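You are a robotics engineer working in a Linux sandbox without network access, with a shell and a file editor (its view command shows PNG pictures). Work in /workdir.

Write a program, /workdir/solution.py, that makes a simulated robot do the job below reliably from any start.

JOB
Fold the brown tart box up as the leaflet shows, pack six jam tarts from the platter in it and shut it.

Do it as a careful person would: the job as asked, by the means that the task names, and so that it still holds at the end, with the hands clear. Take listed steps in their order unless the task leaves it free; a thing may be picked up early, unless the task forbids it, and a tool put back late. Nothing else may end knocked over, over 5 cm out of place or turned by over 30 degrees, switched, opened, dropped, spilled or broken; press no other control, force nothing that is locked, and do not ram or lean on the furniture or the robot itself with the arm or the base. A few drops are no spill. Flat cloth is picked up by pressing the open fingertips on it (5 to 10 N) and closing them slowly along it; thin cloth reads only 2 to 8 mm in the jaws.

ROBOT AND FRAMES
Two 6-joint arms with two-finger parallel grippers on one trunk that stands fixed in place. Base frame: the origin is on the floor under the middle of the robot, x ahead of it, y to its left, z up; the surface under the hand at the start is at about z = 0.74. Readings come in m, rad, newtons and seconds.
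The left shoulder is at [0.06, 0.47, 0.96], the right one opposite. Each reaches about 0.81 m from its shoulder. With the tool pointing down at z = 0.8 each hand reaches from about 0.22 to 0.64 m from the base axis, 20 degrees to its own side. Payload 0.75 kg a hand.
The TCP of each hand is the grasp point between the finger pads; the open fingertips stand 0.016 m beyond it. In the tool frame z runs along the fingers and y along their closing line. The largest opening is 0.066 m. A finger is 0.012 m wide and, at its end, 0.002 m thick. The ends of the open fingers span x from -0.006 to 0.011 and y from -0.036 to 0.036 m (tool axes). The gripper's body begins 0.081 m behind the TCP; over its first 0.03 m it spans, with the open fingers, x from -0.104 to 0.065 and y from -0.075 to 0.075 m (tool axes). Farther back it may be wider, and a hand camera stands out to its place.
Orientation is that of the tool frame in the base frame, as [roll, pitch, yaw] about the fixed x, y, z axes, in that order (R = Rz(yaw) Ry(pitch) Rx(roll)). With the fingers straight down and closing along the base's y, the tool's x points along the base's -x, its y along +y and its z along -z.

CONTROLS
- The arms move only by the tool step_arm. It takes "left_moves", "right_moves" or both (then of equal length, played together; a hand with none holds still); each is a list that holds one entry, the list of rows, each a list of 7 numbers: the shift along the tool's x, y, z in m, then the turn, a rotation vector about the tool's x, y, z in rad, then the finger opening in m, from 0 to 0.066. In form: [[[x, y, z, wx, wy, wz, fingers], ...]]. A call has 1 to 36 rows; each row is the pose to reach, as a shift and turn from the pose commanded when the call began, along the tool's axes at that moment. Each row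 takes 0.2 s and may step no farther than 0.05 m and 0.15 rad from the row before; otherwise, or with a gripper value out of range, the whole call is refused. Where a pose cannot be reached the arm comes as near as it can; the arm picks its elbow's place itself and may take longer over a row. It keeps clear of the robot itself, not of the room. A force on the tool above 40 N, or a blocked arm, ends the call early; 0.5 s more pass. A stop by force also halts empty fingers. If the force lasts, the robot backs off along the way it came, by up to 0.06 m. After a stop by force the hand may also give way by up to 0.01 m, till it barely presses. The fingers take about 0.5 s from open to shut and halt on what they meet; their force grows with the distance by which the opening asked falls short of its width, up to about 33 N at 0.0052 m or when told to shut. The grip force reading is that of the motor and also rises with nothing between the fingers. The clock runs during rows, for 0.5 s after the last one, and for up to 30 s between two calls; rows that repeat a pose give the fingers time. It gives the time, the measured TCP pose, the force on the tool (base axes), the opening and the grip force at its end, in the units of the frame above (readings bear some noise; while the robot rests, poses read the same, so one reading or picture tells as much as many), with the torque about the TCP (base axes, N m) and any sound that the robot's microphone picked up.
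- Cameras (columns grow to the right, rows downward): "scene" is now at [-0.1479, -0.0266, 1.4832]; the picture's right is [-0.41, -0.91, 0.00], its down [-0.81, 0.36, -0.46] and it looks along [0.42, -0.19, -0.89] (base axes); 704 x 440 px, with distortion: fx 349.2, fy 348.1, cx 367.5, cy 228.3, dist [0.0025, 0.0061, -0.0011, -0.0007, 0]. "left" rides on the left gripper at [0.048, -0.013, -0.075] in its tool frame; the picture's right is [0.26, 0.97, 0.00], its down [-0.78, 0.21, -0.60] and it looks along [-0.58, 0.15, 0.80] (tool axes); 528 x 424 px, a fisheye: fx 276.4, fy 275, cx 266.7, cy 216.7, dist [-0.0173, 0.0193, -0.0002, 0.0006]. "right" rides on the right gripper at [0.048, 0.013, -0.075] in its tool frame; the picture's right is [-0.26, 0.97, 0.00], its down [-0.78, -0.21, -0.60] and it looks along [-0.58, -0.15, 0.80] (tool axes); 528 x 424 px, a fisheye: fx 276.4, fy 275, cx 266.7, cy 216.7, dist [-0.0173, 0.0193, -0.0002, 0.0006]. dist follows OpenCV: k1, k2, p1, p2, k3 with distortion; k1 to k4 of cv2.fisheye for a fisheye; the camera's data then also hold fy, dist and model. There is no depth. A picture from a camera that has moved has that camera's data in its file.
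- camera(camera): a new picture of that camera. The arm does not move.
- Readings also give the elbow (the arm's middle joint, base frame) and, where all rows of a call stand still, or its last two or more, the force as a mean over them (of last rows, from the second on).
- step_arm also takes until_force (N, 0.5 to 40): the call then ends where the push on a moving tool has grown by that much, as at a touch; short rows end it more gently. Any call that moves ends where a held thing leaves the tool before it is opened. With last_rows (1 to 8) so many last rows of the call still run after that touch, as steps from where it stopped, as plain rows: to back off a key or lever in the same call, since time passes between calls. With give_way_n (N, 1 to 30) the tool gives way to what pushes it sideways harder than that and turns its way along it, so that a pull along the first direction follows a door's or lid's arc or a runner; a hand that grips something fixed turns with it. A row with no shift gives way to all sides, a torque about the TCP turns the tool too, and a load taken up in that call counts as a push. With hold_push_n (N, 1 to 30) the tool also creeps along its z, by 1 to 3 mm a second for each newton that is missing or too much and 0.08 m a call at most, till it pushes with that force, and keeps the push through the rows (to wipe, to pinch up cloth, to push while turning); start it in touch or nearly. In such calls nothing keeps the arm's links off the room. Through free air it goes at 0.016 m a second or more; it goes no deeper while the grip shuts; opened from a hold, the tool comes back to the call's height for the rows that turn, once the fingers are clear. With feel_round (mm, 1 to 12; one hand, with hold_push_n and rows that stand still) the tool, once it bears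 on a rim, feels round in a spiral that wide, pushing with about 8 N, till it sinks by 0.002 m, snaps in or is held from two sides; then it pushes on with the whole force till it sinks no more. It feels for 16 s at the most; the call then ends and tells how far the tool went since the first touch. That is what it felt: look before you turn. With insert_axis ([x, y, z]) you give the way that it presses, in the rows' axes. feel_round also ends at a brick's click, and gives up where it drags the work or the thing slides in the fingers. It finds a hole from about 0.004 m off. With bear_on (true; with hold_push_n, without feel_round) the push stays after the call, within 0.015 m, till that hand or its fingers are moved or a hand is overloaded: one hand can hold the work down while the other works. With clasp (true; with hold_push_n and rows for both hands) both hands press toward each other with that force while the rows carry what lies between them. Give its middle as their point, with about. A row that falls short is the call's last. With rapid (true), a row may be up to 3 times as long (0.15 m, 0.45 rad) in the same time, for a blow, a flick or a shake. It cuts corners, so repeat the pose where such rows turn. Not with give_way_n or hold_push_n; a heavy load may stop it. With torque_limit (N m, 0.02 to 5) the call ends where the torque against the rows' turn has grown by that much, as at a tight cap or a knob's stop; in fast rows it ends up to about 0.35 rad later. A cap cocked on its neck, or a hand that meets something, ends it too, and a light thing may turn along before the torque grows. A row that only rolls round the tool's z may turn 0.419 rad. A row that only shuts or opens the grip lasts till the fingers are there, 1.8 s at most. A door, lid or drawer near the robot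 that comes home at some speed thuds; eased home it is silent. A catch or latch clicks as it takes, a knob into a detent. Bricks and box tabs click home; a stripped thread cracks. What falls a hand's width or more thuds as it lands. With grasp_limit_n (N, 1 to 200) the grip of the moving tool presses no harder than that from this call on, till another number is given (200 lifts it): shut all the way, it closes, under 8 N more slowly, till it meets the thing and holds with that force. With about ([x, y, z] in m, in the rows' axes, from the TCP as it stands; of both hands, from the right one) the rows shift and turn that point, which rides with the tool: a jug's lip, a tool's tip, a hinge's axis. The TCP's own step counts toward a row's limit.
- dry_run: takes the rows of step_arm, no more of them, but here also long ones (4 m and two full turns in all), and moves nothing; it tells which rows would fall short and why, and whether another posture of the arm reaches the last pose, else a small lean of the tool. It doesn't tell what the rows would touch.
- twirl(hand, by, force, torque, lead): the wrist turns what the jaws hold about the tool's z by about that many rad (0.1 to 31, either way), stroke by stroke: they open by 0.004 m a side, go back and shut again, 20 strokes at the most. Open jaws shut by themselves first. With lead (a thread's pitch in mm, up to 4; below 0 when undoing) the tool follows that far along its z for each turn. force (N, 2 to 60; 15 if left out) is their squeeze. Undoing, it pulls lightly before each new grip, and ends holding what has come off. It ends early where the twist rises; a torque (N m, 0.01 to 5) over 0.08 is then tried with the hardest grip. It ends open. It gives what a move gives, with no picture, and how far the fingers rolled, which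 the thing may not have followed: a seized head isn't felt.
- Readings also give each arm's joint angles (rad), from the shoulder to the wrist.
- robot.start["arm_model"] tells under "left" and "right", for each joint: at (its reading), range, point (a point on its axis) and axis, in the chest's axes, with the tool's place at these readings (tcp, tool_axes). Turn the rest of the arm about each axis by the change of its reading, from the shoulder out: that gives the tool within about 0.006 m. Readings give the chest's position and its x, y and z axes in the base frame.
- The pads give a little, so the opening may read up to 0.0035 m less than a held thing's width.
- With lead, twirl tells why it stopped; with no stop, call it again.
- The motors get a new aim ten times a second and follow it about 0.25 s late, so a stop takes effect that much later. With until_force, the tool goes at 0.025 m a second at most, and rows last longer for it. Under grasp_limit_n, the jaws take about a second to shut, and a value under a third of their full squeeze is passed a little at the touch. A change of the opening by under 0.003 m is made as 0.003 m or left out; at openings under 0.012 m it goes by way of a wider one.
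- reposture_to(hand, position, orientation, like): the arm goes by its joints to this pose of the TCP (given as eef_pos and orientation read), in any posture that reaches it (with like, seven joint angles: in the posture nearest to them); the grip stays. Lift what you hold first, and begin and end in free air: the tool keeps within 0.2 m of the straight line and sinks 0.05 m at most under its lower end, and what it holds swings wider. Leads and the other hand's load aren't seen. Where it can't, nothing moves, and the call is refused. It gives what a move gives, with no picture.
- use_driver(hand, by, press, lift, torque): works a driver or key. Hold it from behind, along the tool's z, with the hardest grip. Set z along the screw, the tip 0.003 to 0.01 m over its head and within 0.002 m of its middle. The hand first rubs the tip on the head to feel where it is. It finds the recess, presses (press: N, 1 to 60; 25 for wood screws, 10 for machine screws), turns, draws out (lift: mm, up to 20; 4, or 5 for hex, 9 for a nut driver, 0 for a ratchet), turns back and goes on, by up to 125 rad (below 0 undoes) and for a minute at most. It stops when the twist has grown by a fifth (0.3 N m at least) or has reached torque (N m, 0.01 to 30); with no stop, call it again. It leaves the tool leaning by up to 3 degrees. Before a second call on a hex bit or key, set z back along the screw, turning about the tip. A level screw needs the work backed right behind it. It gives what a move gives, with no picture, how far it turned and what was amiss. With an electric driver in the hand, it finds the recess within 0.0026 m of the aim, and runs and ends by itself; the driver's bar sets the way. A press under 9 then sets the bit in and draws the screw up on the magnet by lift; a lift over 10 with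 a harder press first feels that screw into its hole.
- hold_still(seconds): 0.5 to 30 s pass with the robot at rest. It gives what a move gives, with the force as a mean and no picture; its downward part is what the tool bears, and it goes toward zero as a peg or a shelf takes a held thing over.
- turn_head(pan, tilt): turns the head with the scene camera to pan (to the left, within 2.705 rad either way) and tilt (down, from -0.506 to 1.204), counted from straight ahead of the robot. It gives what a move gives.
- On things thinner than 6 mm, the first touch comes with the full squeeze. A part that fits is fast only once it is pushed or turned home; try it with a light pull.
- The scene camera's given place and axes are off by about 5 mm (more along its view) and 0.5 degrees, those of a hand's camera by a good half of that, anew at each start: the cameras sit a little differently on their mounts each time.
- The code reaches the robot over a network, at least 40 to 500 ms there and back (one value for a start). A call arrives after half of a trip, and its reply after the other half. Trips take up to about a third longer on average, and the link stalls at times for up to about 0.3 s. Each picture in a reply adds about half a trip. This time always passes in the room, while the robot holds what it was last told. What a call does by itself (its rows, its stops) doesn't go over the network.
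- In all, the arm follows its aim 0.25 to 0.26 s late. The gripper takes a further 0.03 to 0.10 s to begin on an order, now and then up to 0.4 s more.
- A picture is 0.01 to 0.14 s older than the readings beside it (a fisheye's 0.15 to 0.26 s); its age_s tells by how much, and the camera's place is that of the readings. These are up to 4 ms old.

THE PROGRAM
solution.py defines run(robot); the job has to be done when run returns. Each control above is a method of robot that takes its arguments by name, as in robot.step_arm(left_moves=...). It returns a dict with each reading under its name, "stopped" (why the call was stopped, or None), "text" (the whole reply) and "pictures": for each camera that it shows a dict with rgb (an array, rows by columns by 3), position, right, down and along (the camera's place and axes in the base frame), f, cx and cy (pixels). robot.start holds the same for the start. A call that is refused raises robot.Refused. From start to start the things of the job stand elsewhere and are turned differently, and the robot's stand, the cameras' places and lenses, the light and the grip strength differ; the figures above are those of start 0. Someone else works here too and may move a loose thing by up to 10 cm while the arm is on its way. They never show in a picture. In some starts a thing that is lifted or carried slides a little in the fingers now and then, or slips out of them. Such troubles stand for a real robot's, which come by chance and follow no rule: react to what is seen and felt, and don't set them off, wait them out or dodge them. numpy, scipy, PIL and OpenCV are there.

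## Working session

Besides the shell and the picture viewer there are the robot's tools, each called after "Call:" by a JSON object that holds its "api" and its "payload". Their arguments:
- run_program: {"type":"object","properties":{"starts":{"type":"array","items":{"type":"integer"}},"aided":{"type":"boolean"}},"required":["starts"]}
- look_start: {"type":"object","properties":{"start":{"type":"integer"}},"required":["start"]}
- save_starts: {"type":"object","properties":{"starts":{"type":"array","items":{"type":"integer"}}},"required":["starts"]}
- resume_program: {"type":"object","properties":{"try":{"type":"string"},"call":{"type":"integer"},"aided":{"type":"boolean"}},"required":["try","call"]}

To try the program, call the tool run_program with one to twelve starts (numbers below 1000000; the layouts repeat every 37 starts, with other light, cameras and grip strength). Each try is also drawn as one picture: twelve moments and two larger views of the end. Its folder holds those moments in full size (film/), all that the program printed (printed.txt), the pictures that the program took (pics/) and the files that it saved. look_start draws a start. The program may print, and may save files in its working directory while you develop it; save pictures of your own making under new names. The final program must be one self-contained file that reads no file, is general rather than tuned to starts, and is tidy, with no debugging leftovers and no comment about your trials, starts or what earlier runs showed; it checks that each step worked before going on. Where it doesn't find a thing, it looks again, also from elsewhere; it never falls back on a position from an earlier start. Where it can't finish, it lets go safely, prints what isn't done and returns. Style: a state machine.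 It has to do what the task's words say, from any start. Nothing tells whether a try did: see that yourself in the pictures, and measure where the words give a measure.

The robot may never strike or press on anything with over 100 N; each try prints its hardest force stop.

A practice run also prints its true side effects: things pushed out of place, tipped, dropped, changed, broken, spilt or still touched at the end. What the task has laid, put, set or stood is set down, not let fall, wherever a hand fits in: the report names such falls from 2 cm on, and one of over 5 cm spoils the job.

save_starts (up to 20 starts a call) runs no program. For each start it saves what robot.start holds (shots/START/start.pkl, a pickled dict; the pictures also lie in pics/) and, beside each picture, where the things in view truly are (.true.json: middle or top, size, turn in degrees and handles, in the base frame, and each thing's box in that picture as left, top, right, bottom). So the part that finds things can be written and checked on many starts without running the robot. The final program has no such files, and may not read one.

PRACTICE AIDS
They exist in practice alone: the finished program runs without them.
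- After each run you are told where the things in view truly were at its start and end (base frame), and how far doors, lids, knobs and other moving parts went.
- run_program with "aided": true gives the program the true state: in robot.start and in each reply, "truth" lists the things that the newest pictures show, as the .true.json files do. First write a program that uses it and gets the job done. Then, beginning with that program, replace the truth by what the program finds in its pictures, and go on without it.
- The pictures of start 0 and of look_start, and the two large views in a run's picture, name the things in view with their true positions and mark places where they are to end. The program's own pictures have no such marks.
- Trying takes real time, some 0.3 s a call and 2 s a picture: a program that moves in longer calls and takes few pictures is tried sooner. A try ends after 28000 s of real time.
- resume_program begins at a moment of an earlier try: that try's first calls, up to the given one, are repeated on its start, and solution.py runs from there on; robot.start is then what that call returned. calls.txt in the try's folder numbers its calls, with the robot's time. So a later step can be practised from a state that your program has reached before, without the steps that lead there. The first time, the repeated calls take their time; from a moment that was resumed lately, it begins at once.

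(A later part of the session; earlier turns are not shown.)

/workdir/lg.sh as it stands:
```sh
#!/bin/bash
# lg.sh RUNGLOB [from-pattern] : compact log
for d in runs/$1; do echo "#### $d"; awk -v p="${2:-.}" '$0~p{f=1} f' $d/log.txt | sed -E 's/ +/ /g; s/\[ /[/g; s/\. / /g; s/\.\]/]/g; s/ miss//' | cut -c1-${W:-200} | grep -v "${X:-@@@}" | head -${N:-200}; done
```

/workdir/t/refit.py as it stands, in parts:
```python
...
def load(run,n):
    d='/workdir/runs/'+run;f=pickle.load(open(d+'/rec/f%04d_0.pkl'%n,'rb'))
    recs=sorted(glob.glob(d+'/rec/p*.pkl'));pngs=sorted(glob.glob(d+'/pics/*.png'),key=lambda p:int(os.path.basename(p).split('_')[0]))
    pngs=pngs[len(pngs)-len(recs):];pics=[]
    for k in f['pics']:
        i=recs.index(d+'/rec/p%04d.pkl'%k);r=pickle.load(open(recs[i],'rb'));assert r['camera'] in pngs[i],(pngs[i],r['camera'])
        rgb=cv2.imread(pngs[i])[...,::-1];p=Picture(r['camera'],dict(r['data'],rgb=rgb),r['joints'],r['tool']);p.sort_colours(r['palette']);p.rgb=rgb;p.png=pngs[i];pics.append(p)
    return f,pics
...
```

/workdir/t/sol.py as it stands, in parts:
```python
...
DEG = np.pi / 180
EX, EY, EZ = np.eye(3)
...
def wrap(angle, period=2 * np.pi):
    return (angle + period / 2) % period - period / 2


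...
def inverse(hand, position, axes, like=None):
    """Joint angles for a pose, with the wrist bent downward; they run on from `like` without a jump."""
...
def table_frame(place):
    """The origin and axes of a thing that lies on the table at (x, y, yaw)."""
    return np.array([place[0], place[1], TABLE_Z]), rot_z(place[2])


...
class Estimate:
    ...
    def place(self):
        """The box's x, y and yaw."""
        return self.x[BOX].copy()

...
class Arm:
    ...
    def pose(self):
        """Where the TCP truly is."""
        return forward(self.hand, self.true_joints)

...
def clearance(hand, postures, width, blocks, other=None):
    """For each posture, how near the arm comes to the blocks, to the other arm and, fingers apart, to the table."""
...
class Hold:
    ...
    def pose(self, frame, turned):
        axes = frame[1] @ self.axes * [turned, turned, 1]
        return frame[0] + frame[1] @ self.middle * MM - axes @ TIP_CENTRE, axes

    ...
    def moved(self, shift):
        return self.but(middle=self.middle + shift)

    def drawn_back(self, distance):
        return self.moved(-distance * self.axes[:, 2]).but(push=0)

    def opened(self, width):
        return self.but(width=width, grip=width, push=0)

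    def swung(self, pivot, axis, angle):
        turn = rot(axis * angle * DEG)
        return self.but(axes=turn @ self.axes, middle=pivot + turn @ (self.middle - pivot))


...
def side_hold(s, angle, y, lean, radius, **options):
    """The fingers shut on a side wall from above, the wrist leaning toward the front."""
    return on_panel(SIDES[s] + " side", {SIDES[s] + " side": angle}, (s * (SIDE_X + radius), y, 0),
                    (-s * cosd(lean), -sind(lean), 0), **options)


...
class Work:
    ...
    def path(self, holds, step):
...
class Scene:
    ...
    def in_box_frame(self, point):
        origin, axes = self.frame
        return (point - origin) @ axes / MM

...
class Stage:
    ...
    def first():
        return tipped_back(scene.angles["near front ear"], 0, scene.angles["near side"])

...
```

```bash
cd /workdir; X="do r" N=75 W=170 ./lg.sh "147_start33" | awk 'NR>2'; cat t/mock.py | head -80
```

```text
 6 9.2 fit s [82] at [319.1 -260.4 -20.8] err [8.1 -2.4 0.2] 
 6 9.2 == learn_right_arm
 6 9.2 > calibrate right
 9 12.2 fit sr [86 90] at [309.8 -264 -21 ] err [-1.2 -6 -0 ] 
 12 16.4 fit sr [84 94] at [309 -261.2 -21.1] err [-2 -3.2 -0.1] 
 15 21.3 fit sr [83 84] at [306.4 -260.9 -21.2] err [-4.6 -2.9 -0.2] 
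 15 21.3 < calibrate 3
 17 26.2 > calibrate right
 20 31.7 fit sr [97 100] at [306.3 -261.3 -21.2] err [-4.7 -3.3 -0.2] 
 23 36.9 fit sr [80 98] at [306.2 -261.3 -21.2] err [-4.8 -3.3 -0.2] 
 26 42.0 fit sr [74 87] at [306 -260.9 -21.2] err [-5 -2.9 -0.2] 
 26 42.0 < calibrate 3
 26 42.0 == raise_sides
 26 42.0 > pinch_up 1 -1 ear
 30 51.5 fit sr [85 100] at [307.3 -261.6 -21.2] err [-3.7 -3.6 -0.2] 
 42 72.4 fit sr [85 92] at [309.9 -259.3 -21.4] err [-3.1 -3.3 -0.4] fbe20/21
 42 72.4 == raise_sides
 42 72.4 > pinch_up 1 -1 lever
 45 78.0 fit sr [83 99] at [309.1 -259.5 -21.4] err [-3.9 -3.5 -0.4] fbe21/21
 57 97.9 fit sr [83 96] at [299.9 -254.7 -21.5] err [-4.1 -3.7 -0.5] fs15/15 fbe22/21
 57 97.9 == raise_sides
 57 97.9 > pinch_up 1 -1 wall
 60 101.5 fit sr [82 97] at [299.7 -254.6 -21.5] err [-4.3 -3.6 -0.5] fs15/15 fbe22/21
 72 120.6 fit sr [79 99] at [285.7 -252.3 -21.1] err [-4.3 -3.3 -1.1] fs21/22 fbe21/21
 72 120.6 == raise_sides
 72 120.6 > pinch_up 1 -1 wall
 75 124.4 fit sr [78 97] at [285.1 -252.6 -21 ] err [-4.9 -3.6 -1 ] fs22/22 fbe22/21
 85 141.5 fit sr [76 96] at [276.3 -249 -21.3] err [-3.7 -3 -0.3] fs32/31 fbe21/21
 85 141.5 == raise_sides
 85 141.5 > crease_side 1 -1
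 88 145.5 fit sr [76 98] at [275.7 -249 -21.3] err [-4.3 -3 -0.3] fs32/31 fbe22/21
 99 165.2 fit sr [74 99] at [274.5 -251.4 -21.5] err [-4.5 -3.4 -0.5] fs71/71 fbe8/7
 99 165.2 fit sr [74 99] at [275.1 -252.1 -21.6] err [-3.9 -4.1 -0.6] fs71/71 fbe8/7
 99 165.2 fit sr [74 99] at [274.6 -251.4 -21.6] err [-4.4 -3.4 -0.6] fs71/71 fbe8/7
 99 165.2 fit sr [74 99] at [275.1 -252.1 -21.6] err [-3.9 -4.1 -0.6] fs71/71 fbe8/7
 99 165.2 == raise_sides
 99 165.2 > push_aside leaflet
 119 220.9 fit s [74] at [274.3 -251.1 -21.5] err [-4.7 -3.1 -0.5] fs71/71 fbe8/7
 119 220.9 fit s [74] at [274.8 -251.5 -21.6] err [-4.2 -3.5 -0.6] fs71/71 fbe8/7
 119 220.9 fit s [75] at [274.3 -251.2 -21.5] err [-4.7 -3.2 -0.5] fs71/71 fbe8/7
 119 220.9 fit s [75] at [274.8 -251.4 -21.6] err [-4.2 -3.4 -0.6] fs71/71 fbe8/7 nfe-3
 119 220.9 > push_aside platter
 141 272.7 fit s [74] at [274.3 -251.1 -21.5] err [-4.7 -3.1 -0.5] fs71/71 fbe8/7
 141 272.7 fit s [74] at [275.1 -251.9 -21.7] err [-3.9 -3.9 -0.7] fs71/71 fbe8/7
 141 272.7 fit s [75] at [274.4 -251.2 -21.6] err [-4.6 -3.2 -0.6] fs71/71 fbe8/7 nfe4
 141 272.7 fit s [75] at [275.2 -251.9 -21.7] err [-3.8 -3.9 -0.7] fs71/71 fbe8/7 nfe6
 141 272.7 > move_box [395 -210 -194.7]
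 144 286.4 fit sr [74 79] at [273.9 -250.8 -21.4] err [-5.1 -2.8 -0.4] fs71/71 fbe8/7
 144 286.4 fit sr [74 79] at [274.4 -251.2 -21.5] err [-4.6 -3.2 -0.5] fs71/71 fbe8/7
 144 286.4 fit sr [75 79] at [273.9 -250.8 -21.4] err [-5.1 -2.8 -0.4] fs71/71 fbe8/7 nfe5
 144 286.4 fit sr [75 79] at [274.3 -251.2 -21.5] err [-4.7 -3.2 -0.5] fs71/71 fbe8/7 nfe5
 151 300.5 fit sr [100 82] at [382.8 -213.8 -25.2] err [-4.2 -3.8 -0.2] fs71/70 fbe8/7
 151 300.5 > move_box [395 -210 -194.7]
 154 308.0 fit sr [100 100] at [383.1 -214.4 -25.2] err [-3.9 -4.4 -0.2] fs71/70 fbe8/7
 163 320.2 fit sr [100 100] at [391 -211.6 -25.6] err [-4 -4.6 -0.6] fs71/70 fbe8/7
 163 320.2 > move_box [395 -210 -194.7]
 166 325.3 fit sr [99 100] at [390.9 -211.3 -25.6] err [-4.1 -4.3 -0.6] fs71/70 fbe8/7
 173 335.1 fit sr [99 100] at [395.5 -209.9 -25.8] err [-4.5 -4.9 -0.8] fs71/70 fbe8/7
 173 335.1 PRINT Trying again, as there is no room to work on the box.
 177 341.7 fit s [99] at [395.6 -209.1 -25.7] err [-4.4 -4.1 -0.7] fs70/70 fbe8/7
 177 341.7 == raise_sides
 177 341.7 > move_box [395 -225 -194.7]
 180 346.9 fit sr [99 100] at [395.5 -209.4 -25.6] err [-4.5 -4.4 -0.6] fs71/70 fbe8/7
 189 359.3 fit sr [99 100] at [396.7 -223.8 -26.1] err [-4.3 -3.8 -0.1] fs71/70 fbe8/7
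 189 359.3 > move_box [395 -210 -194.7]
 192 364.8 fit sr [99 97] at [396.7 -223.8 -26 ] err [-4.3 -3.8 -0 ] fs71/70 fbe8/7
 201 377.0 fit sr [100 100] at [396 -212.2 -25.6] err [-5 -4.2 -0.6] fs71/70 fbe8/7
 201 377.0 > move_box [395 -225 -194.7]
 204 382.3 fit sr [100 100] at [396 -212.2 -25.5] err [-5 -4.2 -0.5] fs71/70 fbe8/7
 211 392.1 fit sr [100 100] at [395.6 -223.2 -25.7] err [-4.4 -4.2 -0.7] fs71/70 fbe8/7
 211 392.1 PRINT Trying again, as there is no room to work on the box.
 215 398.6 fit s [100] at [395.5 -223 -25.7] err [-4.5 -4 -0.7] fs70/70 fbe8/7 nbe3/1
 215 398.6 == raise_sides
 215 398.6 > move_box [395 -210 -194.7]
from common import *
import sol, traceback
L=pickle.load(open('/workdir/t/layouts.pkl','rb'))
START=pickle.load(open('/workdir/shots/3/start.pkl','rb'))
class Refused(Exception): pass
class Fake:
    Refused=Refused
    def __init__(s):
        s.start=START;s.clock=0;s.calls=0;s.pics=0
        s.q={h:np.delete(START[h+'_joint angles'],2) for h in HANDS}
        s.cmd={h:s.q[h]-SAG*gravity_torque(h,s.q[h]) for h in HANDS}
        s.w={h:.066 for h in HANDS};s.worst=0
    def reply(s,text=''):
        r={'stopped':None,'text':text}
        for h in HANDS:
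            q=s.rig.arms[h].aim;p,R=forward(h,q)
            r.update({h+'_eef_pos':p,h+'_orientation':Rotation.from_matrix(R).as_euler('xyz'),h+'_joint angles':np.insert(q,2,0),h+'_ft_force':[0,0,20],h+'_torque':[0,0,0],h+'_grip_width':s.w[h],h+'_gripper_force':0})
        return r
    def step_arm(s,left_moves=None,right_moves=None,**o):
        names=[f.name for f in traceback.extract_stack()]
        held=.042 if 'move_tart' in names else .003
        text='click'
        for h,m in(('left',left_moves),('right',right_moves)):
            if m is None: continue
            rows=np.array(m[0]);assert 1<=len(rows)<=36
            last=np.zeros(7);p0,r0=forward(h,s.cmd[h]);q=s.cmd[h]
            for row in rows:
                assert np.linalg.norm(row[:3]-last[:3])<=.05 and np.linalg.norm(rotvec(rot(last[3:6]).T@rot(row[3:6])))<=.15,(row,last)
                assert 0<=row[6]<=.066
                last=row;qq=inverse(h,p0+r0@row[:3],r0@rot(row[3:6]),q)
                if abs(qq-q).max()>.9: print('   big joint step',h,(qq-q).round(2),names[-6:-2])
                if np.linalg.norm(forward(h,qq)[0]-p0-r0@row[:3])>.001 or joint_margin(qq)<0: print('   unreachable',h,names[-6:-2])
                q=qq
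            s.cmd[h]=s.rig.arms[h].command.copy()
            if abs(q-s.cmd[h]).max()>.02: print('   branch differs',h,q,s.cmd[h],names[-6:-2])
            s.w[h]=max(rows[-1,6],.0095 if h=='left' and ('roll_front_wall' in names or 'latch_front_wall' in names) else held)
            if 'pinch_up' in names and o.get('grasp_limit_n',200)<50: s.w[h]=min(.066,rows[-1,6]+.009)
        s.clock+=.2*len(rows)+.8;s.calls+=1
        return s.reply(text)
    def reposture_to(s,hand,like,**k):
        s.cmd[hand]=np.delete(like,2);s.clock+=3;return s.reply()
    def turn_head(s,**k): s.clock+=1.5;return s.reply()
def mock(i,verbose=False):
    l=L[i];robot=Fake();job=Job(robot);scene=job.scene;robot.rig=scene.rig
    def see(self,picture=None):
        centre,yaw=l["platter"];self.platter=self.platter or Block((*centre,TABLE_Z),rot_z(yaw),(*PLATTER_HALF,PLATTER_HEIGHT))
        if not self.tarts: self.tarts=[t.copy() for t in l['tarts'][:6]]
        foot,yaw=l['leaflet'];axes,(width,height)=leaflet_axes(yaw),LEAFLET_SIZE
        self.leaflet=self.leaflet or Block((*foot,TABLE_Z)+axes@(0.045,0,height/2),axes,(0.05,width/2+0.005,height/2+0.005))
    def look(self,hand=None,spread=0): robot.pics+=1+bool(hand);robot.clock+=2
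    Scene.see_things=see;Scene.look=look;Rig.picture=lambda s,c:None
    sol.find_blank=lambda p:(1,np.array(l['box'][0]),l['box'][1])
    class F:
        def __init__(s,*a): robot.pics+=2;robot.clock+=2
        def agreement(s): return [1,1]
    sol.Fit=F;Estimate.fit_fingers=lambda *a:2
    sol.spot_tart=lambda scene,hand,spot:spot.copy()
    sol.find_all_tarts=lambda scene:scene.park(*HANDS);sol.lid_stands_open=lambda scene:False
    odrag=getattr(sol,'odrag',sol.move_box);sol.odrag=odrag;log=[]
    def drag(scene,target):
        log.append('%s(%.0f,%.0f,%.0f)'%(job.state.__name__[:6],target[0]*1e3,target[1]*1e3,target[2]/DEG));odrag(scene,target)
    sol.move_box=drag
    opush=getattr(sol,'opush',sol.push_aside);sol.opush=opush
    def push(scene,name):
        c=getattr(scene,name).centre.copy();opush(scene,name);d=getattr(scene,name).centre-c;log.append('PUSH%s%s'%(name[0],(d*1000).round()[:2]))
        if name=='platter': scene.tarts=[t+d for t in scene.tarts]
    sol.push_aside=push
    oinit=getattr(sol,'oinit',Work.__init__);sol.oinit=oinit
    def init(self,*a):
        oinit(self,*a)
        if self.posture[4]<0: log.append('[neg %s]'%traceback.extract_stack()[-2].name)
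    Work.__init__=init
    t0=time.process_time()
    while job.state:
        st=job.state;t=time.process_time();c=robot.clock
        try: job.runs[st]+=1;job.state=st(scene)
        except Trouble as e:
            print(i,'FAIL',st.__name__,e,[f.name for f in traceback.extract_tb(e.__traceback__)][1:],' '.join(log),flush=True);return
        if verbose: print('  ',st.__name__,'%.0f s robot, %.1f s cpu'%(robot.clock-c,time.process_time()-t))
        if job.runs[st]>40: print(i,'LOOP',st.__name__);return
```

```bash
cd /workdir; ls runs/147_start33/ck | tail -22 | head -6; cat > /tmp/f3.py <<'E'
import sys,glob,pickle;sys.path.insert(0,'/workdir/dev/v/010')
from sol import *
np.set_printoptions(precision=2,suppress=True,linewidth=200)
n,job=pickle.load(open(glob.glob('/workdir/runs/147_start33/ck/0177*')[0],'rb'));scene=job.scene
print(scene.estimate.place,scene.leaflet.centre,scene.leaflet.half,scene.platter.centre)
target=np.array([.395,-.21,-.1947])
def slide(hold, turn):
    shift = scene.in_box_frame(table_frame(target)[0])
    count = int(max(np.linalg.norm(shift) / 15, abs(turn) / 3.5)) + 2
    return [hold.swung(np.zeros(3), EZ, turn * t).moved(shift * t) for t in np.linspace(0, 1, count)]
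turn = wrap(target[2] - scene.estimate.place[2]) / DEG
for bent in (0,10,20):
  for y, lean in ((-10, 0), (-30, -18), (10, 18), (-35, -35), (45, 0),(50,-20),(60,20)):
    hold=side_hold(1, min(70+ bent, 92), y, lean, 20).opened(26 + bent)
    first,*_,last=slide(hold,turn);out=[]
    for t in (1,-1):
        qs=[inverse('right',*h.pose(scene.frame,t)) for h in (first.drawn_back(60),first,last,last.drawn_back(60))]
        out.append('m%.2f q5 %.2f leaf %.0f plat %.0f'%(min(map(joint_margin,qs)),min(q[4] for q in qs),1e3*clearance('right',qs,.026,[scene.leaflet]).min(),1e3*clearance('right',qs,.026,[scene.platter]).min()))
    print(bent,y,lean,out)
E
python /tmp/f3.py
```

```text
0000_0.0_survey.pkl
0006_9.2_learn_right_arm.pkl
0026_42.0_raise_sides.pkl
0042_72.4_raise_sides.pkl
0057_97.9_raise_sides.pkl
0072_120.6_raise_sides.pkl
[ 0.4  -0.21 -0.45] [ 0.6  -0.4   0.87] [0.05 0.21 0.15] [0.39 0.15 0.74]
0 -10 0 ['m0.27 q5 1.30 leaf -50 plat 81', 'm0.28 q5 1.29 leaf -50 plat 81']
0 -30 -18 ['m0.41 q5 1.00 leaf -47 plat 70', 'm0.42 q5 0.99 leaf -47 plat 69']
0 10 18 ['m-0.10 q5 1.76 leaf -50 plat 69', 'm-0.10 q5 1.73 leaf -50 plat 70']
0 -35 -35 ['m0.44 q5 0.87 leaf -43 plat 48', 'm0.44 q5 0.87 leaf -43 plat 34']
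0 45 0 ['m-0.02 q5 1.44 leaf -49 plat 81', 'm0.08 q5 1.41 leaf -49 plat 81']
0 50 -20 ['m0.29 q5 1.05 leaf -49 plat 68', 'm0.30 q5 1.03 leaf -49 plat 68']
0 60 20 ['m-0.17 q5 2.04 leaf -46 plat 68', 'm-0.17 q5 2.04 leaf -46 plat 68']
10 -10 0 ['m0.40 q5 1.10 leaf -28 plat 99', 'm0.42 q5 1.09 leaf -28 plat 99']
10 -30 -18 ['m0.52 q5 0.78 leaf -25 plat 81', 'm0.53 q5 0.77 leaf -25 plat 85']
10 10 18 ['m0.09 q5 1.55 leaf -39 plat 85', 'm0.14 q5 1.53 leaf -39 plat 81']
10 -35 -35 ['m0.54 q5 0.68 leaf -25 plat 54', 'm0.54 q5 0.68 leaf -25 plat 40']
10 45 0 ['m0.27 q5 1.23 leaf -40 plat 99', 'm0.30 q5 1.21 leaf -39 plat 99']
10 50 -20 ['m0.41 q5 0.83 leaf -31 plat 78', 'm0.42 q5 0.82 leaf -31 plat 80']
10 60 20 ['m-0.16 q5 1.94 leaf -35 plat 80', 'm-0.15 q5 1.91 leaf -39 plat 78']
20 -10 0 ['m0.50 q5 0.92 leaf -6 plat 109', 'm0.52 q5 0.90 leaf -6 plat 109']
20 -30 -18 ['m0.62 q5 0.56 leaf -4 plat 86', 'm0.62 q5 0.54 leaf -4 plat 90']
20 10 18 ['m0.29 q5 1.38 leaf -20 plat 90', 'm0.32 q5 1.36 leaf -20 plat 86']
20 -35 -35 ['m0.62 q5 0.50 leaf -8 plat 59', 'm0.61 q5 0.50 leaf -8 plat 44']
20 45 0 ['m0.39 q5 1.05 leaf -19 plat 109', 'm0.41 q5 1.03 leaf -18 plat 109']
20 50 -20 ['m0.51 q5 0.62 leaf -9 plat 83', 'm0.51 q5 0.61 leaf -9 plat 85']
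20 60 20 ['m-0.10 q5 1.63 leaf -21 plat 85', 'm-0.10 q5 1.59 leaf -23 plat 83']
```

```bash
cd /workdir; for s in 13 19; do X="take_card\|move_box 16" N=58 W=190 ./lg.sh "147_start$s" "> curl_inner" | awk '/curl_inner_wall$/ || /PRINT/ || /fit/ || /roll_front/ || /==/' | head -42; done
```

```text
 308 499.2 > curl_inner_wall
 311 505.4 fit sr [85 88] at [411.1 -246.5 -4.1] err [-1.9 -1.5 -0.1] fro20/20 fs71/65* ffe60/60 fbe89 ns70/70 nfe63/65 nbe86
 321 522.3 fit sr [100 93] at [407.4 -260 -3.1] err [-1.6 -1 -0.1] fro15/15 top1/4 inn56/52 fs71/65* ffe60/60 fbe89 ns70/70 nfe63/65 nbe86/87
 321 522.3 == break_creases
 344 571.3 fit s [99] at [407.6 -259.9 -3.1] err [-1.4 -0.9 -0.1] fro15 inn56 fs71 ffe60 fbe89/88 ns70/70 nfe63 nbe86/87
 347 578.1 fit sr [98 40] at [407.2 -260.6 -3.1] err [-1.8 -1.6 -0.1] fro15/15 inn56 fs71/65* ffe60/60 fbe89/88 ns70/70 nfe63 nbe86/87
 347 578.1 fit s [98] at [407.6 -259.9 -3.2] err [-1.4 -0.9 -0.2] fro15/15 inn56 fs71/65* ffe60/60 fbe89/88 ns70/70 nfe63 nbe86/87
 357 592.3 fit sr [99 86] at [424.6 -192 -9.7] err [-1.4 -0 0.3] fro15/14 inn56 fs71/71 ffe60/60 fbe89/88 ns70/70 nfe63 nbe86/86
 360 598.3 fit sr [99 86] at [424.5 -192.3 -9.8] err [-1.5 -0.3 0.2] fro15/14 top1/4 inn55/52 fs71 ffe60/60 fbe89 ns70/70 nfe63/65 nbe86/86
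 367 614.7 fit sr [98 95] at [429.2 -184.6 -6.2] err [-1.8 -0.6 -0.2] fro15/14 top1/4 inn55/52 bac25 fs71/71 ffe60/60 fbe89 ns70/70 nfe64/65 nbe86/86
 367 614.7 == break_creases
 367 614.7 == close_front
 370 622.7 fit sr [99 79] at [430.1 -184.7 -6.1] err [-0.9 -0.7 -0.1] fro15/14 inn55 bac24/25 fs71/71 ffe60/60 fbe89/88 ns70 nfe66 nbe86/86
 378 633.8 fit sr [99 75] at [424.8 -189.6 -10 ] err [-1.2 -0.6 -0 ] fro15/14 inn55 bac24/25 fs71/71 ffe60/60 fbe89/88 ns70 nfe66 nbe86/86
 378 633.8 > roll_front_wall
 381 636.3 fit sr [99 63] at [424.8 -189.5 -10 ] err [-1.2 -0.5 0 ] fro15/14 inn55 bac24/25 fs71/71 ffe60/60 fbe89/88 ns70 nfe66 nbe86/86
 382 639.0 do r roll_front_wall 2112 [-3.4 0.7 -1.7] w 25.8/26 sq 0 F [2 0 2]
 387 645.9 do r roll_front_wall 2114 [-0.6 0.4 -0.4] w 1.8/0 sq 33 F [-1 -0 18]
 390 651.7 fit sl [99 94] at [425.1 -188.5 -10.3] err [-0.9 0.5 -0.3] fro15 top1/4 inn55/52 bac24/25 fs71/75 ffe60/60 fbe89/88 ns70 nfe66/65 nbe86
 391 654.4 do l roll_front_wall 2119 [-1 0.1 -1.4] w 65.7/66 sq 0 F [-2 2 2]
 394 661.2 do l roll_front_wall 2121 [1.2 2.3 -2.4] w 66.0/66 sq 2 F [-4 8 4]
 395 663.0 do r roll_front_wall 2123 [0.4 -0.4 -0.5] w 1.9/0 sq 33 F [3 1 21]
 396 667.5 do l roll_front_wall 2124 [-2.9 -0 1.2] w 40.9/41 sq 3 F [-8 10 10]
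 398 676.8 do l roll_front_wall 2125 [-0.2 9 -13.9] w 34.5/34 sq 1 F [-4 7 1]
 399 682.7 do l roll_front_wall 2126 [4.3 6 -7 ] w 10.6/10 sq 7 F [-2 5 2]
 400 685.6 do l roll_front_wall 2128 [1 5.5 -5 ] w 5.3/0 sq 33 F [0 2 -0]
 400 685.6 PRINT Trying again, as the inner wall didn't fold down against the front wall.
 405 693.5 fit s [90] at [409.6 -198.4 -8.9] err [-4.4 0.6 0.1] fro32/44* top8/2* inn65/42* bac24/25 fs70/71 ffe60/68* fbe88/88 ns69/57* nfe66/59* nbe86
 405 693.5 == break_creases
 405 693.5 == close_front
 405 693.5 > roll_front_wall
 410 703.5 fit sr [97 52] at [412.2 -199.6 -9.2] err [-1.8 -0.6 -0.2] fro43/44 top5 inn68 bac24/25 fs70/71 ffe60/68* fbe88/88 ns68 nfe65 nbe86/86
 411 707.0 do r roll_front_wall 2112 [-1.2 1.2 0 ] w 25.8/26 sq 0 F [0 1 2]
 417 715.0 do r roll_front_wall 2114 [-1 -0 -0.5] w 1.8/0 sq 33 F [-1 0 22]
 420 719.5 fit sl [90 94] at [411.2 -198.6 -9.3] err [-1.8 0.4 -0.3] fro43/40 top-10/2* inn56/42* bac24/25 fs72/74 ffe60/69* fbe88/88 ns68/57* nfe65/59* nbe86
 421 722.8 do l roll_front_wall 2119 [1 1 -1.1] w 65.8/66 sq 0 F [-3 3 2]
 425 731.0 do l roll_front_wall 2121 [-3.2 -3 1.3] w 66.0/66 sq 0 F [-3 6 5]
 426 732.7 do r roll_front_wall 2123 [1.1 -0.2 -0.6] w 1.9/0 sq 33 F [2 1 20]
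 400 649.7 > curl_inner_wall
 403 656.0 fit sr [96 90] at [424.5 -277.8 -3 ] err [5.5 3.2 0 ] fro23/21 fs71/70 ffe62/62 fbe86 ns70/70 nfe65/65 nbe88
 411 670.7 fit sr [100 96] at [425.3 -286.7 -1.9] err [6.3 3.3 0.1] fro13/14 top1/3 inn58/56 fs71/70 ffe62/62 fbe86 ns70/70 nfe65/65 nbe88/89
 411 670.7 == break_creases
 414 677.7 fit sr [97 98] at [425.8 -285.9 -1.9] err [6.8 4.1 0.1] fro14 inn58 fs71/70 ffe62/62 fbe86/86 ns70 nfe65 nbe88/89
 424 692.1 fit sr [99 98] at [425 -189.1 -14.4] err [6 4.9 0.6] fro14/14 inn58 fs71/70 ffe62/62 fbe86/86 ns70 nfe65 nbe88/89
 427 698.5 fit sr [99 91] at [424.3 -190.3 -14.6] err [5.3 3.7 0.4] fro14/14 top1/3 inn58/56 fs71 ffe62/62 fbe86 ns70/70 nfe65/65 nbe88/89
 434 714.9 fit sr [100 95] at [431.4 -180.6 -9.4] err [4.4 3.4 0.6] fro14/14 inn58/56 bac25 fs71/70 ffe62/62 fbe86 ns70/70 nfe65/65 nbe88
 434 714.9 == break_creases
 434 714.9 == close_front
 437 722.9 fit sr [98 97] at [432.4 -179.6 -9.1] err [5.4 4.4 0.9] fro14 inn57 bac25/24 fs71/70 ffe62/62 fbe86/86 ns70 nfe64 nbe88/88
 447 736.5 fit sr [99 82] at [425 -190.9 -15 ] err [5 4.1 1 ] fro14 inn57 bac24/23 fs71/70 ffe62/62 fbe86/86 ns70 nfe64 nbe88/88
 447 736.5 > roll_front_wall
 450 739.0 fit sr [99 75] at [425.1 -190.6 -15.1] err [5.1 4.4 0.9] fro14 inn57 bac24/23 fs71/70 ffe62/62 fbe86/86 ns70 nfe65 nbe88/88
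 451 741.6 do r roll_front_wall 2112 [-0.5 -2.6 -1.9] w 25.9/26 sq 0 F [0 0 1]
 456 748.4 do r roll_front_wall 2114 [-0 0.2 -0.1] w 2.2/0 sq 21 F [-1 -1 22]
 459 753.9 fit sl [99 94] at [423.8 -191.6 -15.3] err [4.8 3.4 0.7] fro14 inn57/56 bac24/23 fs71/74 ffe62/62 fbe86/86 ns70 nfe65/65 nbe88
 460 756.6 do l roll_front_wall 2119 [-0.8 -0.9 0.5] w 65.9/66 sq 0 F [-2 3 1]
 462 762.2 do l roll_front_wall 2121 [2.5 3.3 -1.5] w 65.9/66 sq 0 F [-3 7 4]
 463 764.0 do r roll_front_wall 2123 [2 1.4 -0.4] w 2.2/0 sq 21 F [3 3 18]
 464 768.5 do l roll_front_wall 2124 [0.3 2.4 -0.3] w 41.8/41 sq 4 F [-8 9 8]
 466 777.7 do l roll_front_wall 2125 [-0.7 9.6 -11.4] w 34.2/34 sq 1 F [-4 6 2]
 467 782.9 do l roll_front_wall 2126 [5.5 7.8 -3.7] w 11.2/10 sq 6 F [-1 4 3]
 468 785.7 do l roll_front_wall 2128 [0.6 3.1 -8.3] w 6.1/0 sq 21 F [-1 3 1]
 468 785.7 PRINT Trying again, as the inner wall didn't fold down against the front wall.
 473 793.3 fit s [41] at [401.4 -193.4 -21.3] err [5.4 5.6 -2.3] TILT 16 fro34/43* top9/2* inn66/45* bac23 fs70/67 ffe62/65 fbe86/86 ns70/54* nfe65/58* nbe88
 473 793.3 fit s [82] at [435.9 -184.6 -33.3] err [39.9 14.4 -14.3] TILT 16 fro36/43* top6/2 inn64/45* bac23 lid-3 fs70/67 ffe62/65 fbe86/86 ns70/54* nfe65/58* nbe88
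 473 793.3 == break_creases
 473 793.3 == close_front
 478 806.9 fit sr [20 11] at [436.8 -183.7 -32.9] err [39.8 11.3 -13.9] fro37 top10 inn69 bac22/24 lid-3/-2 fs71/67 ffe62/64 fbe86/86 ns70 nfe65 nbe88/88
 478 806.9 fit s [20] at [436.2 -185.2 -33.1] err [39.2 9.8 -14.1] fro36 top7 inn65 bac23/24 lid-3/-2 fs70/67 ffe62/64 fbe86/86 ns70 nfe65 nbe88/88
 478 806.9 fit sr [98 78] at [403.4 -190.4 -18.5] err [6.4 4.6 0.5] fro42 inn50 bac24/24 lid-3/-2 fs69/67 ffe62/64 fbe84/86 ns68 nfe65 nbe88/88
 478 806.9 PRINT Trying again, as the box isn't where it was.
 482 816.0 fit s [98] at [402.3 -190.9 -18.9] err [5.3 4.1 0.1] fro43 inn49 bac25/24 fs69/67 ffe62/64 fbe84/86 ns68 nfe65 nbe88/88
 482 816.0 == break_creases
 482 816.0 == close_front
 482 816.0 > roll_front_wall
 485 818.8 fit sr [98 87] at [403.3 -190.7 -18.6] err [6.3 4.3 0.4] fro43/42 inn48 bac24/24 fs67/67 ffe63/64 fbe85/86 ns68 nfe65 nbe88/88
 486 822.0 do r roll_front_wall 2112 [-1.1 -0.7 -0 ] w 25.9/26 sq 0 F [-1 -1 1]
 492 829.8 do r roll_front_wall 2114 [2.4 -0.9 0.9] w 2.2/0 sq 21 F [-1 -2 22]
 495 835.2 fit sl [97 85] at [402.9 -190.8 -18.8] err [4.9 6.2 0.2] fro42 top-7/2* inn52/45* bac25/24 fs67/74* ffe62/68* fbe85/86 ns68 nfe65/58* nbe88
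 496 838.3 do l roll_front_wall 2119 [-0.6 -0.4 0.3] w 65.9/66 sq 0 F [-2 2 2]
```

```bash
cd /workdir; for r in runs/14[67]_start*; do echo "$r"; grep -E "roll_front_wall 21(21|24|25|26|28)" $r/log.txt | sed -E 's/ +/ /g; s/\[ /[/g; s/\. / /g; s/\.\]/]/g; s/ miss//; s/.*roll_front_wall 21//' | awk '{printf "%s | ", $0} /^28/{print ""}' | sed -E 's/ sq [0-9]+//g' | cut -c1-260 | head -3; grep "> roll_front_wall" -A1 $r/log.txt | grep fit | head -1 | sed -E 's/.* at (\[[^]]*\]).*/   at \1/'; done 2>/dev/null
```

```text
runs/146_start1
runs/147_start10
21 [-0.5 1.2 -1.4] w 65.8/66 F [-2 7 3] | 24 [-3.2 -3.3 1.1] w 42.0/41 F [-5 6 7] | 25 [-0.9 -2.2 0.7] w 33.8/34 F [-3 4 6] | 26 [-1.1 -6.2 7.8] w 20.6/10 F [-3 4 10] | 28 [-1.2 -2.6 2.5] w 12.0/0 F [-1 2 8] | 
   at [ 412.2 -188.2   -9. ]
runs/147_start11
21 [0.2 2.8 -1.7] w 66.0/66 F [-3 8 4] | 24 [-1.5 -1.7 1.2] w 40.1/41 F [-4 5 7] | 25 [-2.6 -3 -0.7] w 34.7/34 F [-2 2 5] | 26 [0.3 -4.7 5.1] w 18.3/10 F [-2 3 8] | 28 [0.5 -0.2 -1.2] w 9.1/0 F [-1 3 7] | 
   at [ 411.6 -199.1  -12.6]
runs/147_start12
21 [-0.6 1.2 -0.9] w 66.0/66 F [-4 9 5] | 24 [-0.8 -2.4 2 ] w 40.5/41 F [-5 5 7] | 25 [-1.2 -3.1 1.1] w 34.3/34 F [-2 3 5] | 26 [-0.1 -7.2 10.1] w 21.8/10 F [-5 4 12] | 28 [0.1 -3.9 4.9] w 13.4/0 F [-2 2 10] | 
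   at [ 410.2 -202.4  -14.1]
runs/147_start13
21 [1.2 2.3 -2.4] w 66.0/66 F [-4 8 4] | 24 [-2.9 -0 1.2] w 40.9/41 F [-8 10 10] | 25 [-0.2 9 -13.9] w 34.5/34 F [-4 7 1] | 26 [4.3 6 -7 ] w 10.6/10 F [-2 5 2] | 28 [1 5.5 -5 ] w 5.3/0 F [0 2 -0] | 
21 [-3.2 -3 1.3] w 66.0/66 F [-3 6 5] | 24 [-2 -2 2.1] w 42.0/41 F [-5 6 7] | 25 [-2.3 -2.6 0.3] w 34.3/34 F [-3 4 5] | 26 [-1.2 -8.4 9.4] w 22.1/10 F [-2 2 10] | 28 [-1.3 -4.6 4.1] w 13.3/0 F [-2 2 10] | 
   at [ 424.8 -189.5  -10. ]
runs/147_start19
21 [2.5 3.3 -1.5] w 65.9/66 F [-3 7 4] | 24 [0.3 2.4 -0.3] w 41.8/41 F [-8 9 8] | 25 [-0.7 9.6 -11.4] w 34.2/34 F [-4 6 2] | 26 [5.5 7.8 -3.7] w 11.2/10 F [-1 4 3] | 28 [0.6 3.1 -8.3] w 6.1/0 F [-1 3 1] | 
21 [-1.3 -2.2 1.4] w 65.9/66 F [-3 5 4] | 24 [0.5 -0.4 1.8] w 42.5/41 F [-5 5 7] | 25 [-1.6 -5.7 1.6] w 34.2/34 F [-1 1 5] | 26 [-0.6 -8.5 10 ] w 21.2/10 F [-5 3 11] | 28 [-0.7 -6.4 4.8] w 15.8/0 F [-2 1 10] | 
   at [ 425.1 -190.6  -15.1]
runs/147_start2
runs/147_start33
runs/147_start34
21 [0.9 0.7 0.2] w 66.0/66 F [-4 8 5] | 24 [-1.3 -1.8 2.4] w 40.6/41 F [-5 6 7] | 25 [-2.1 -1.4 0.3] w 34.5/34 F [-2 3 5] | 26 [-0.9 -6.3 8.4] w 19.9/10 F [-3 3 9] | 28 [-1.5 -1.7 1.6] w 9.7/0 F [-2 3 8] | 
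   at [ 409.6 -189.3   -8.6]
runs/147_start4
21 [0.1 1.4 -1.1] w 66.0/66 F [-3 7 4] | 24 [-0.7 -0.6 1.9] w 42.2/41 F [-6 7 8] | 25 [-1.2 -2.9 2.1] w 33.9/34 F [-4 4 7] | 26 [0.8 -7.1 11.1] w 22.0/10 F [-3 3 12] | 28 [0.8 -4.6 6.2] w 16.3/0 F [-1 0 12] | 
   at [ 410.6 -190.9  -10.1]
runs/147_start6
runs/147_start7
21 [-1.4 1.8 -1.2] w 66.0/66 F [-4 8 4] | 24 [-1.9 -1.6 1.5] w 42.2/41 F [-5 6 7] | 25 [-1.4 -0.9 0.7] w 34.3/34 F [-2 3 5] | 26 [0.6 -6 10 ] w 22.1/10 F [-3 4 11] | 28 [0.8 -2.9 5.1] w 14.5/0 F [-1 2 10] | 
   at [ 410.4 -186.5   -9.5]
runs/147_start8
```

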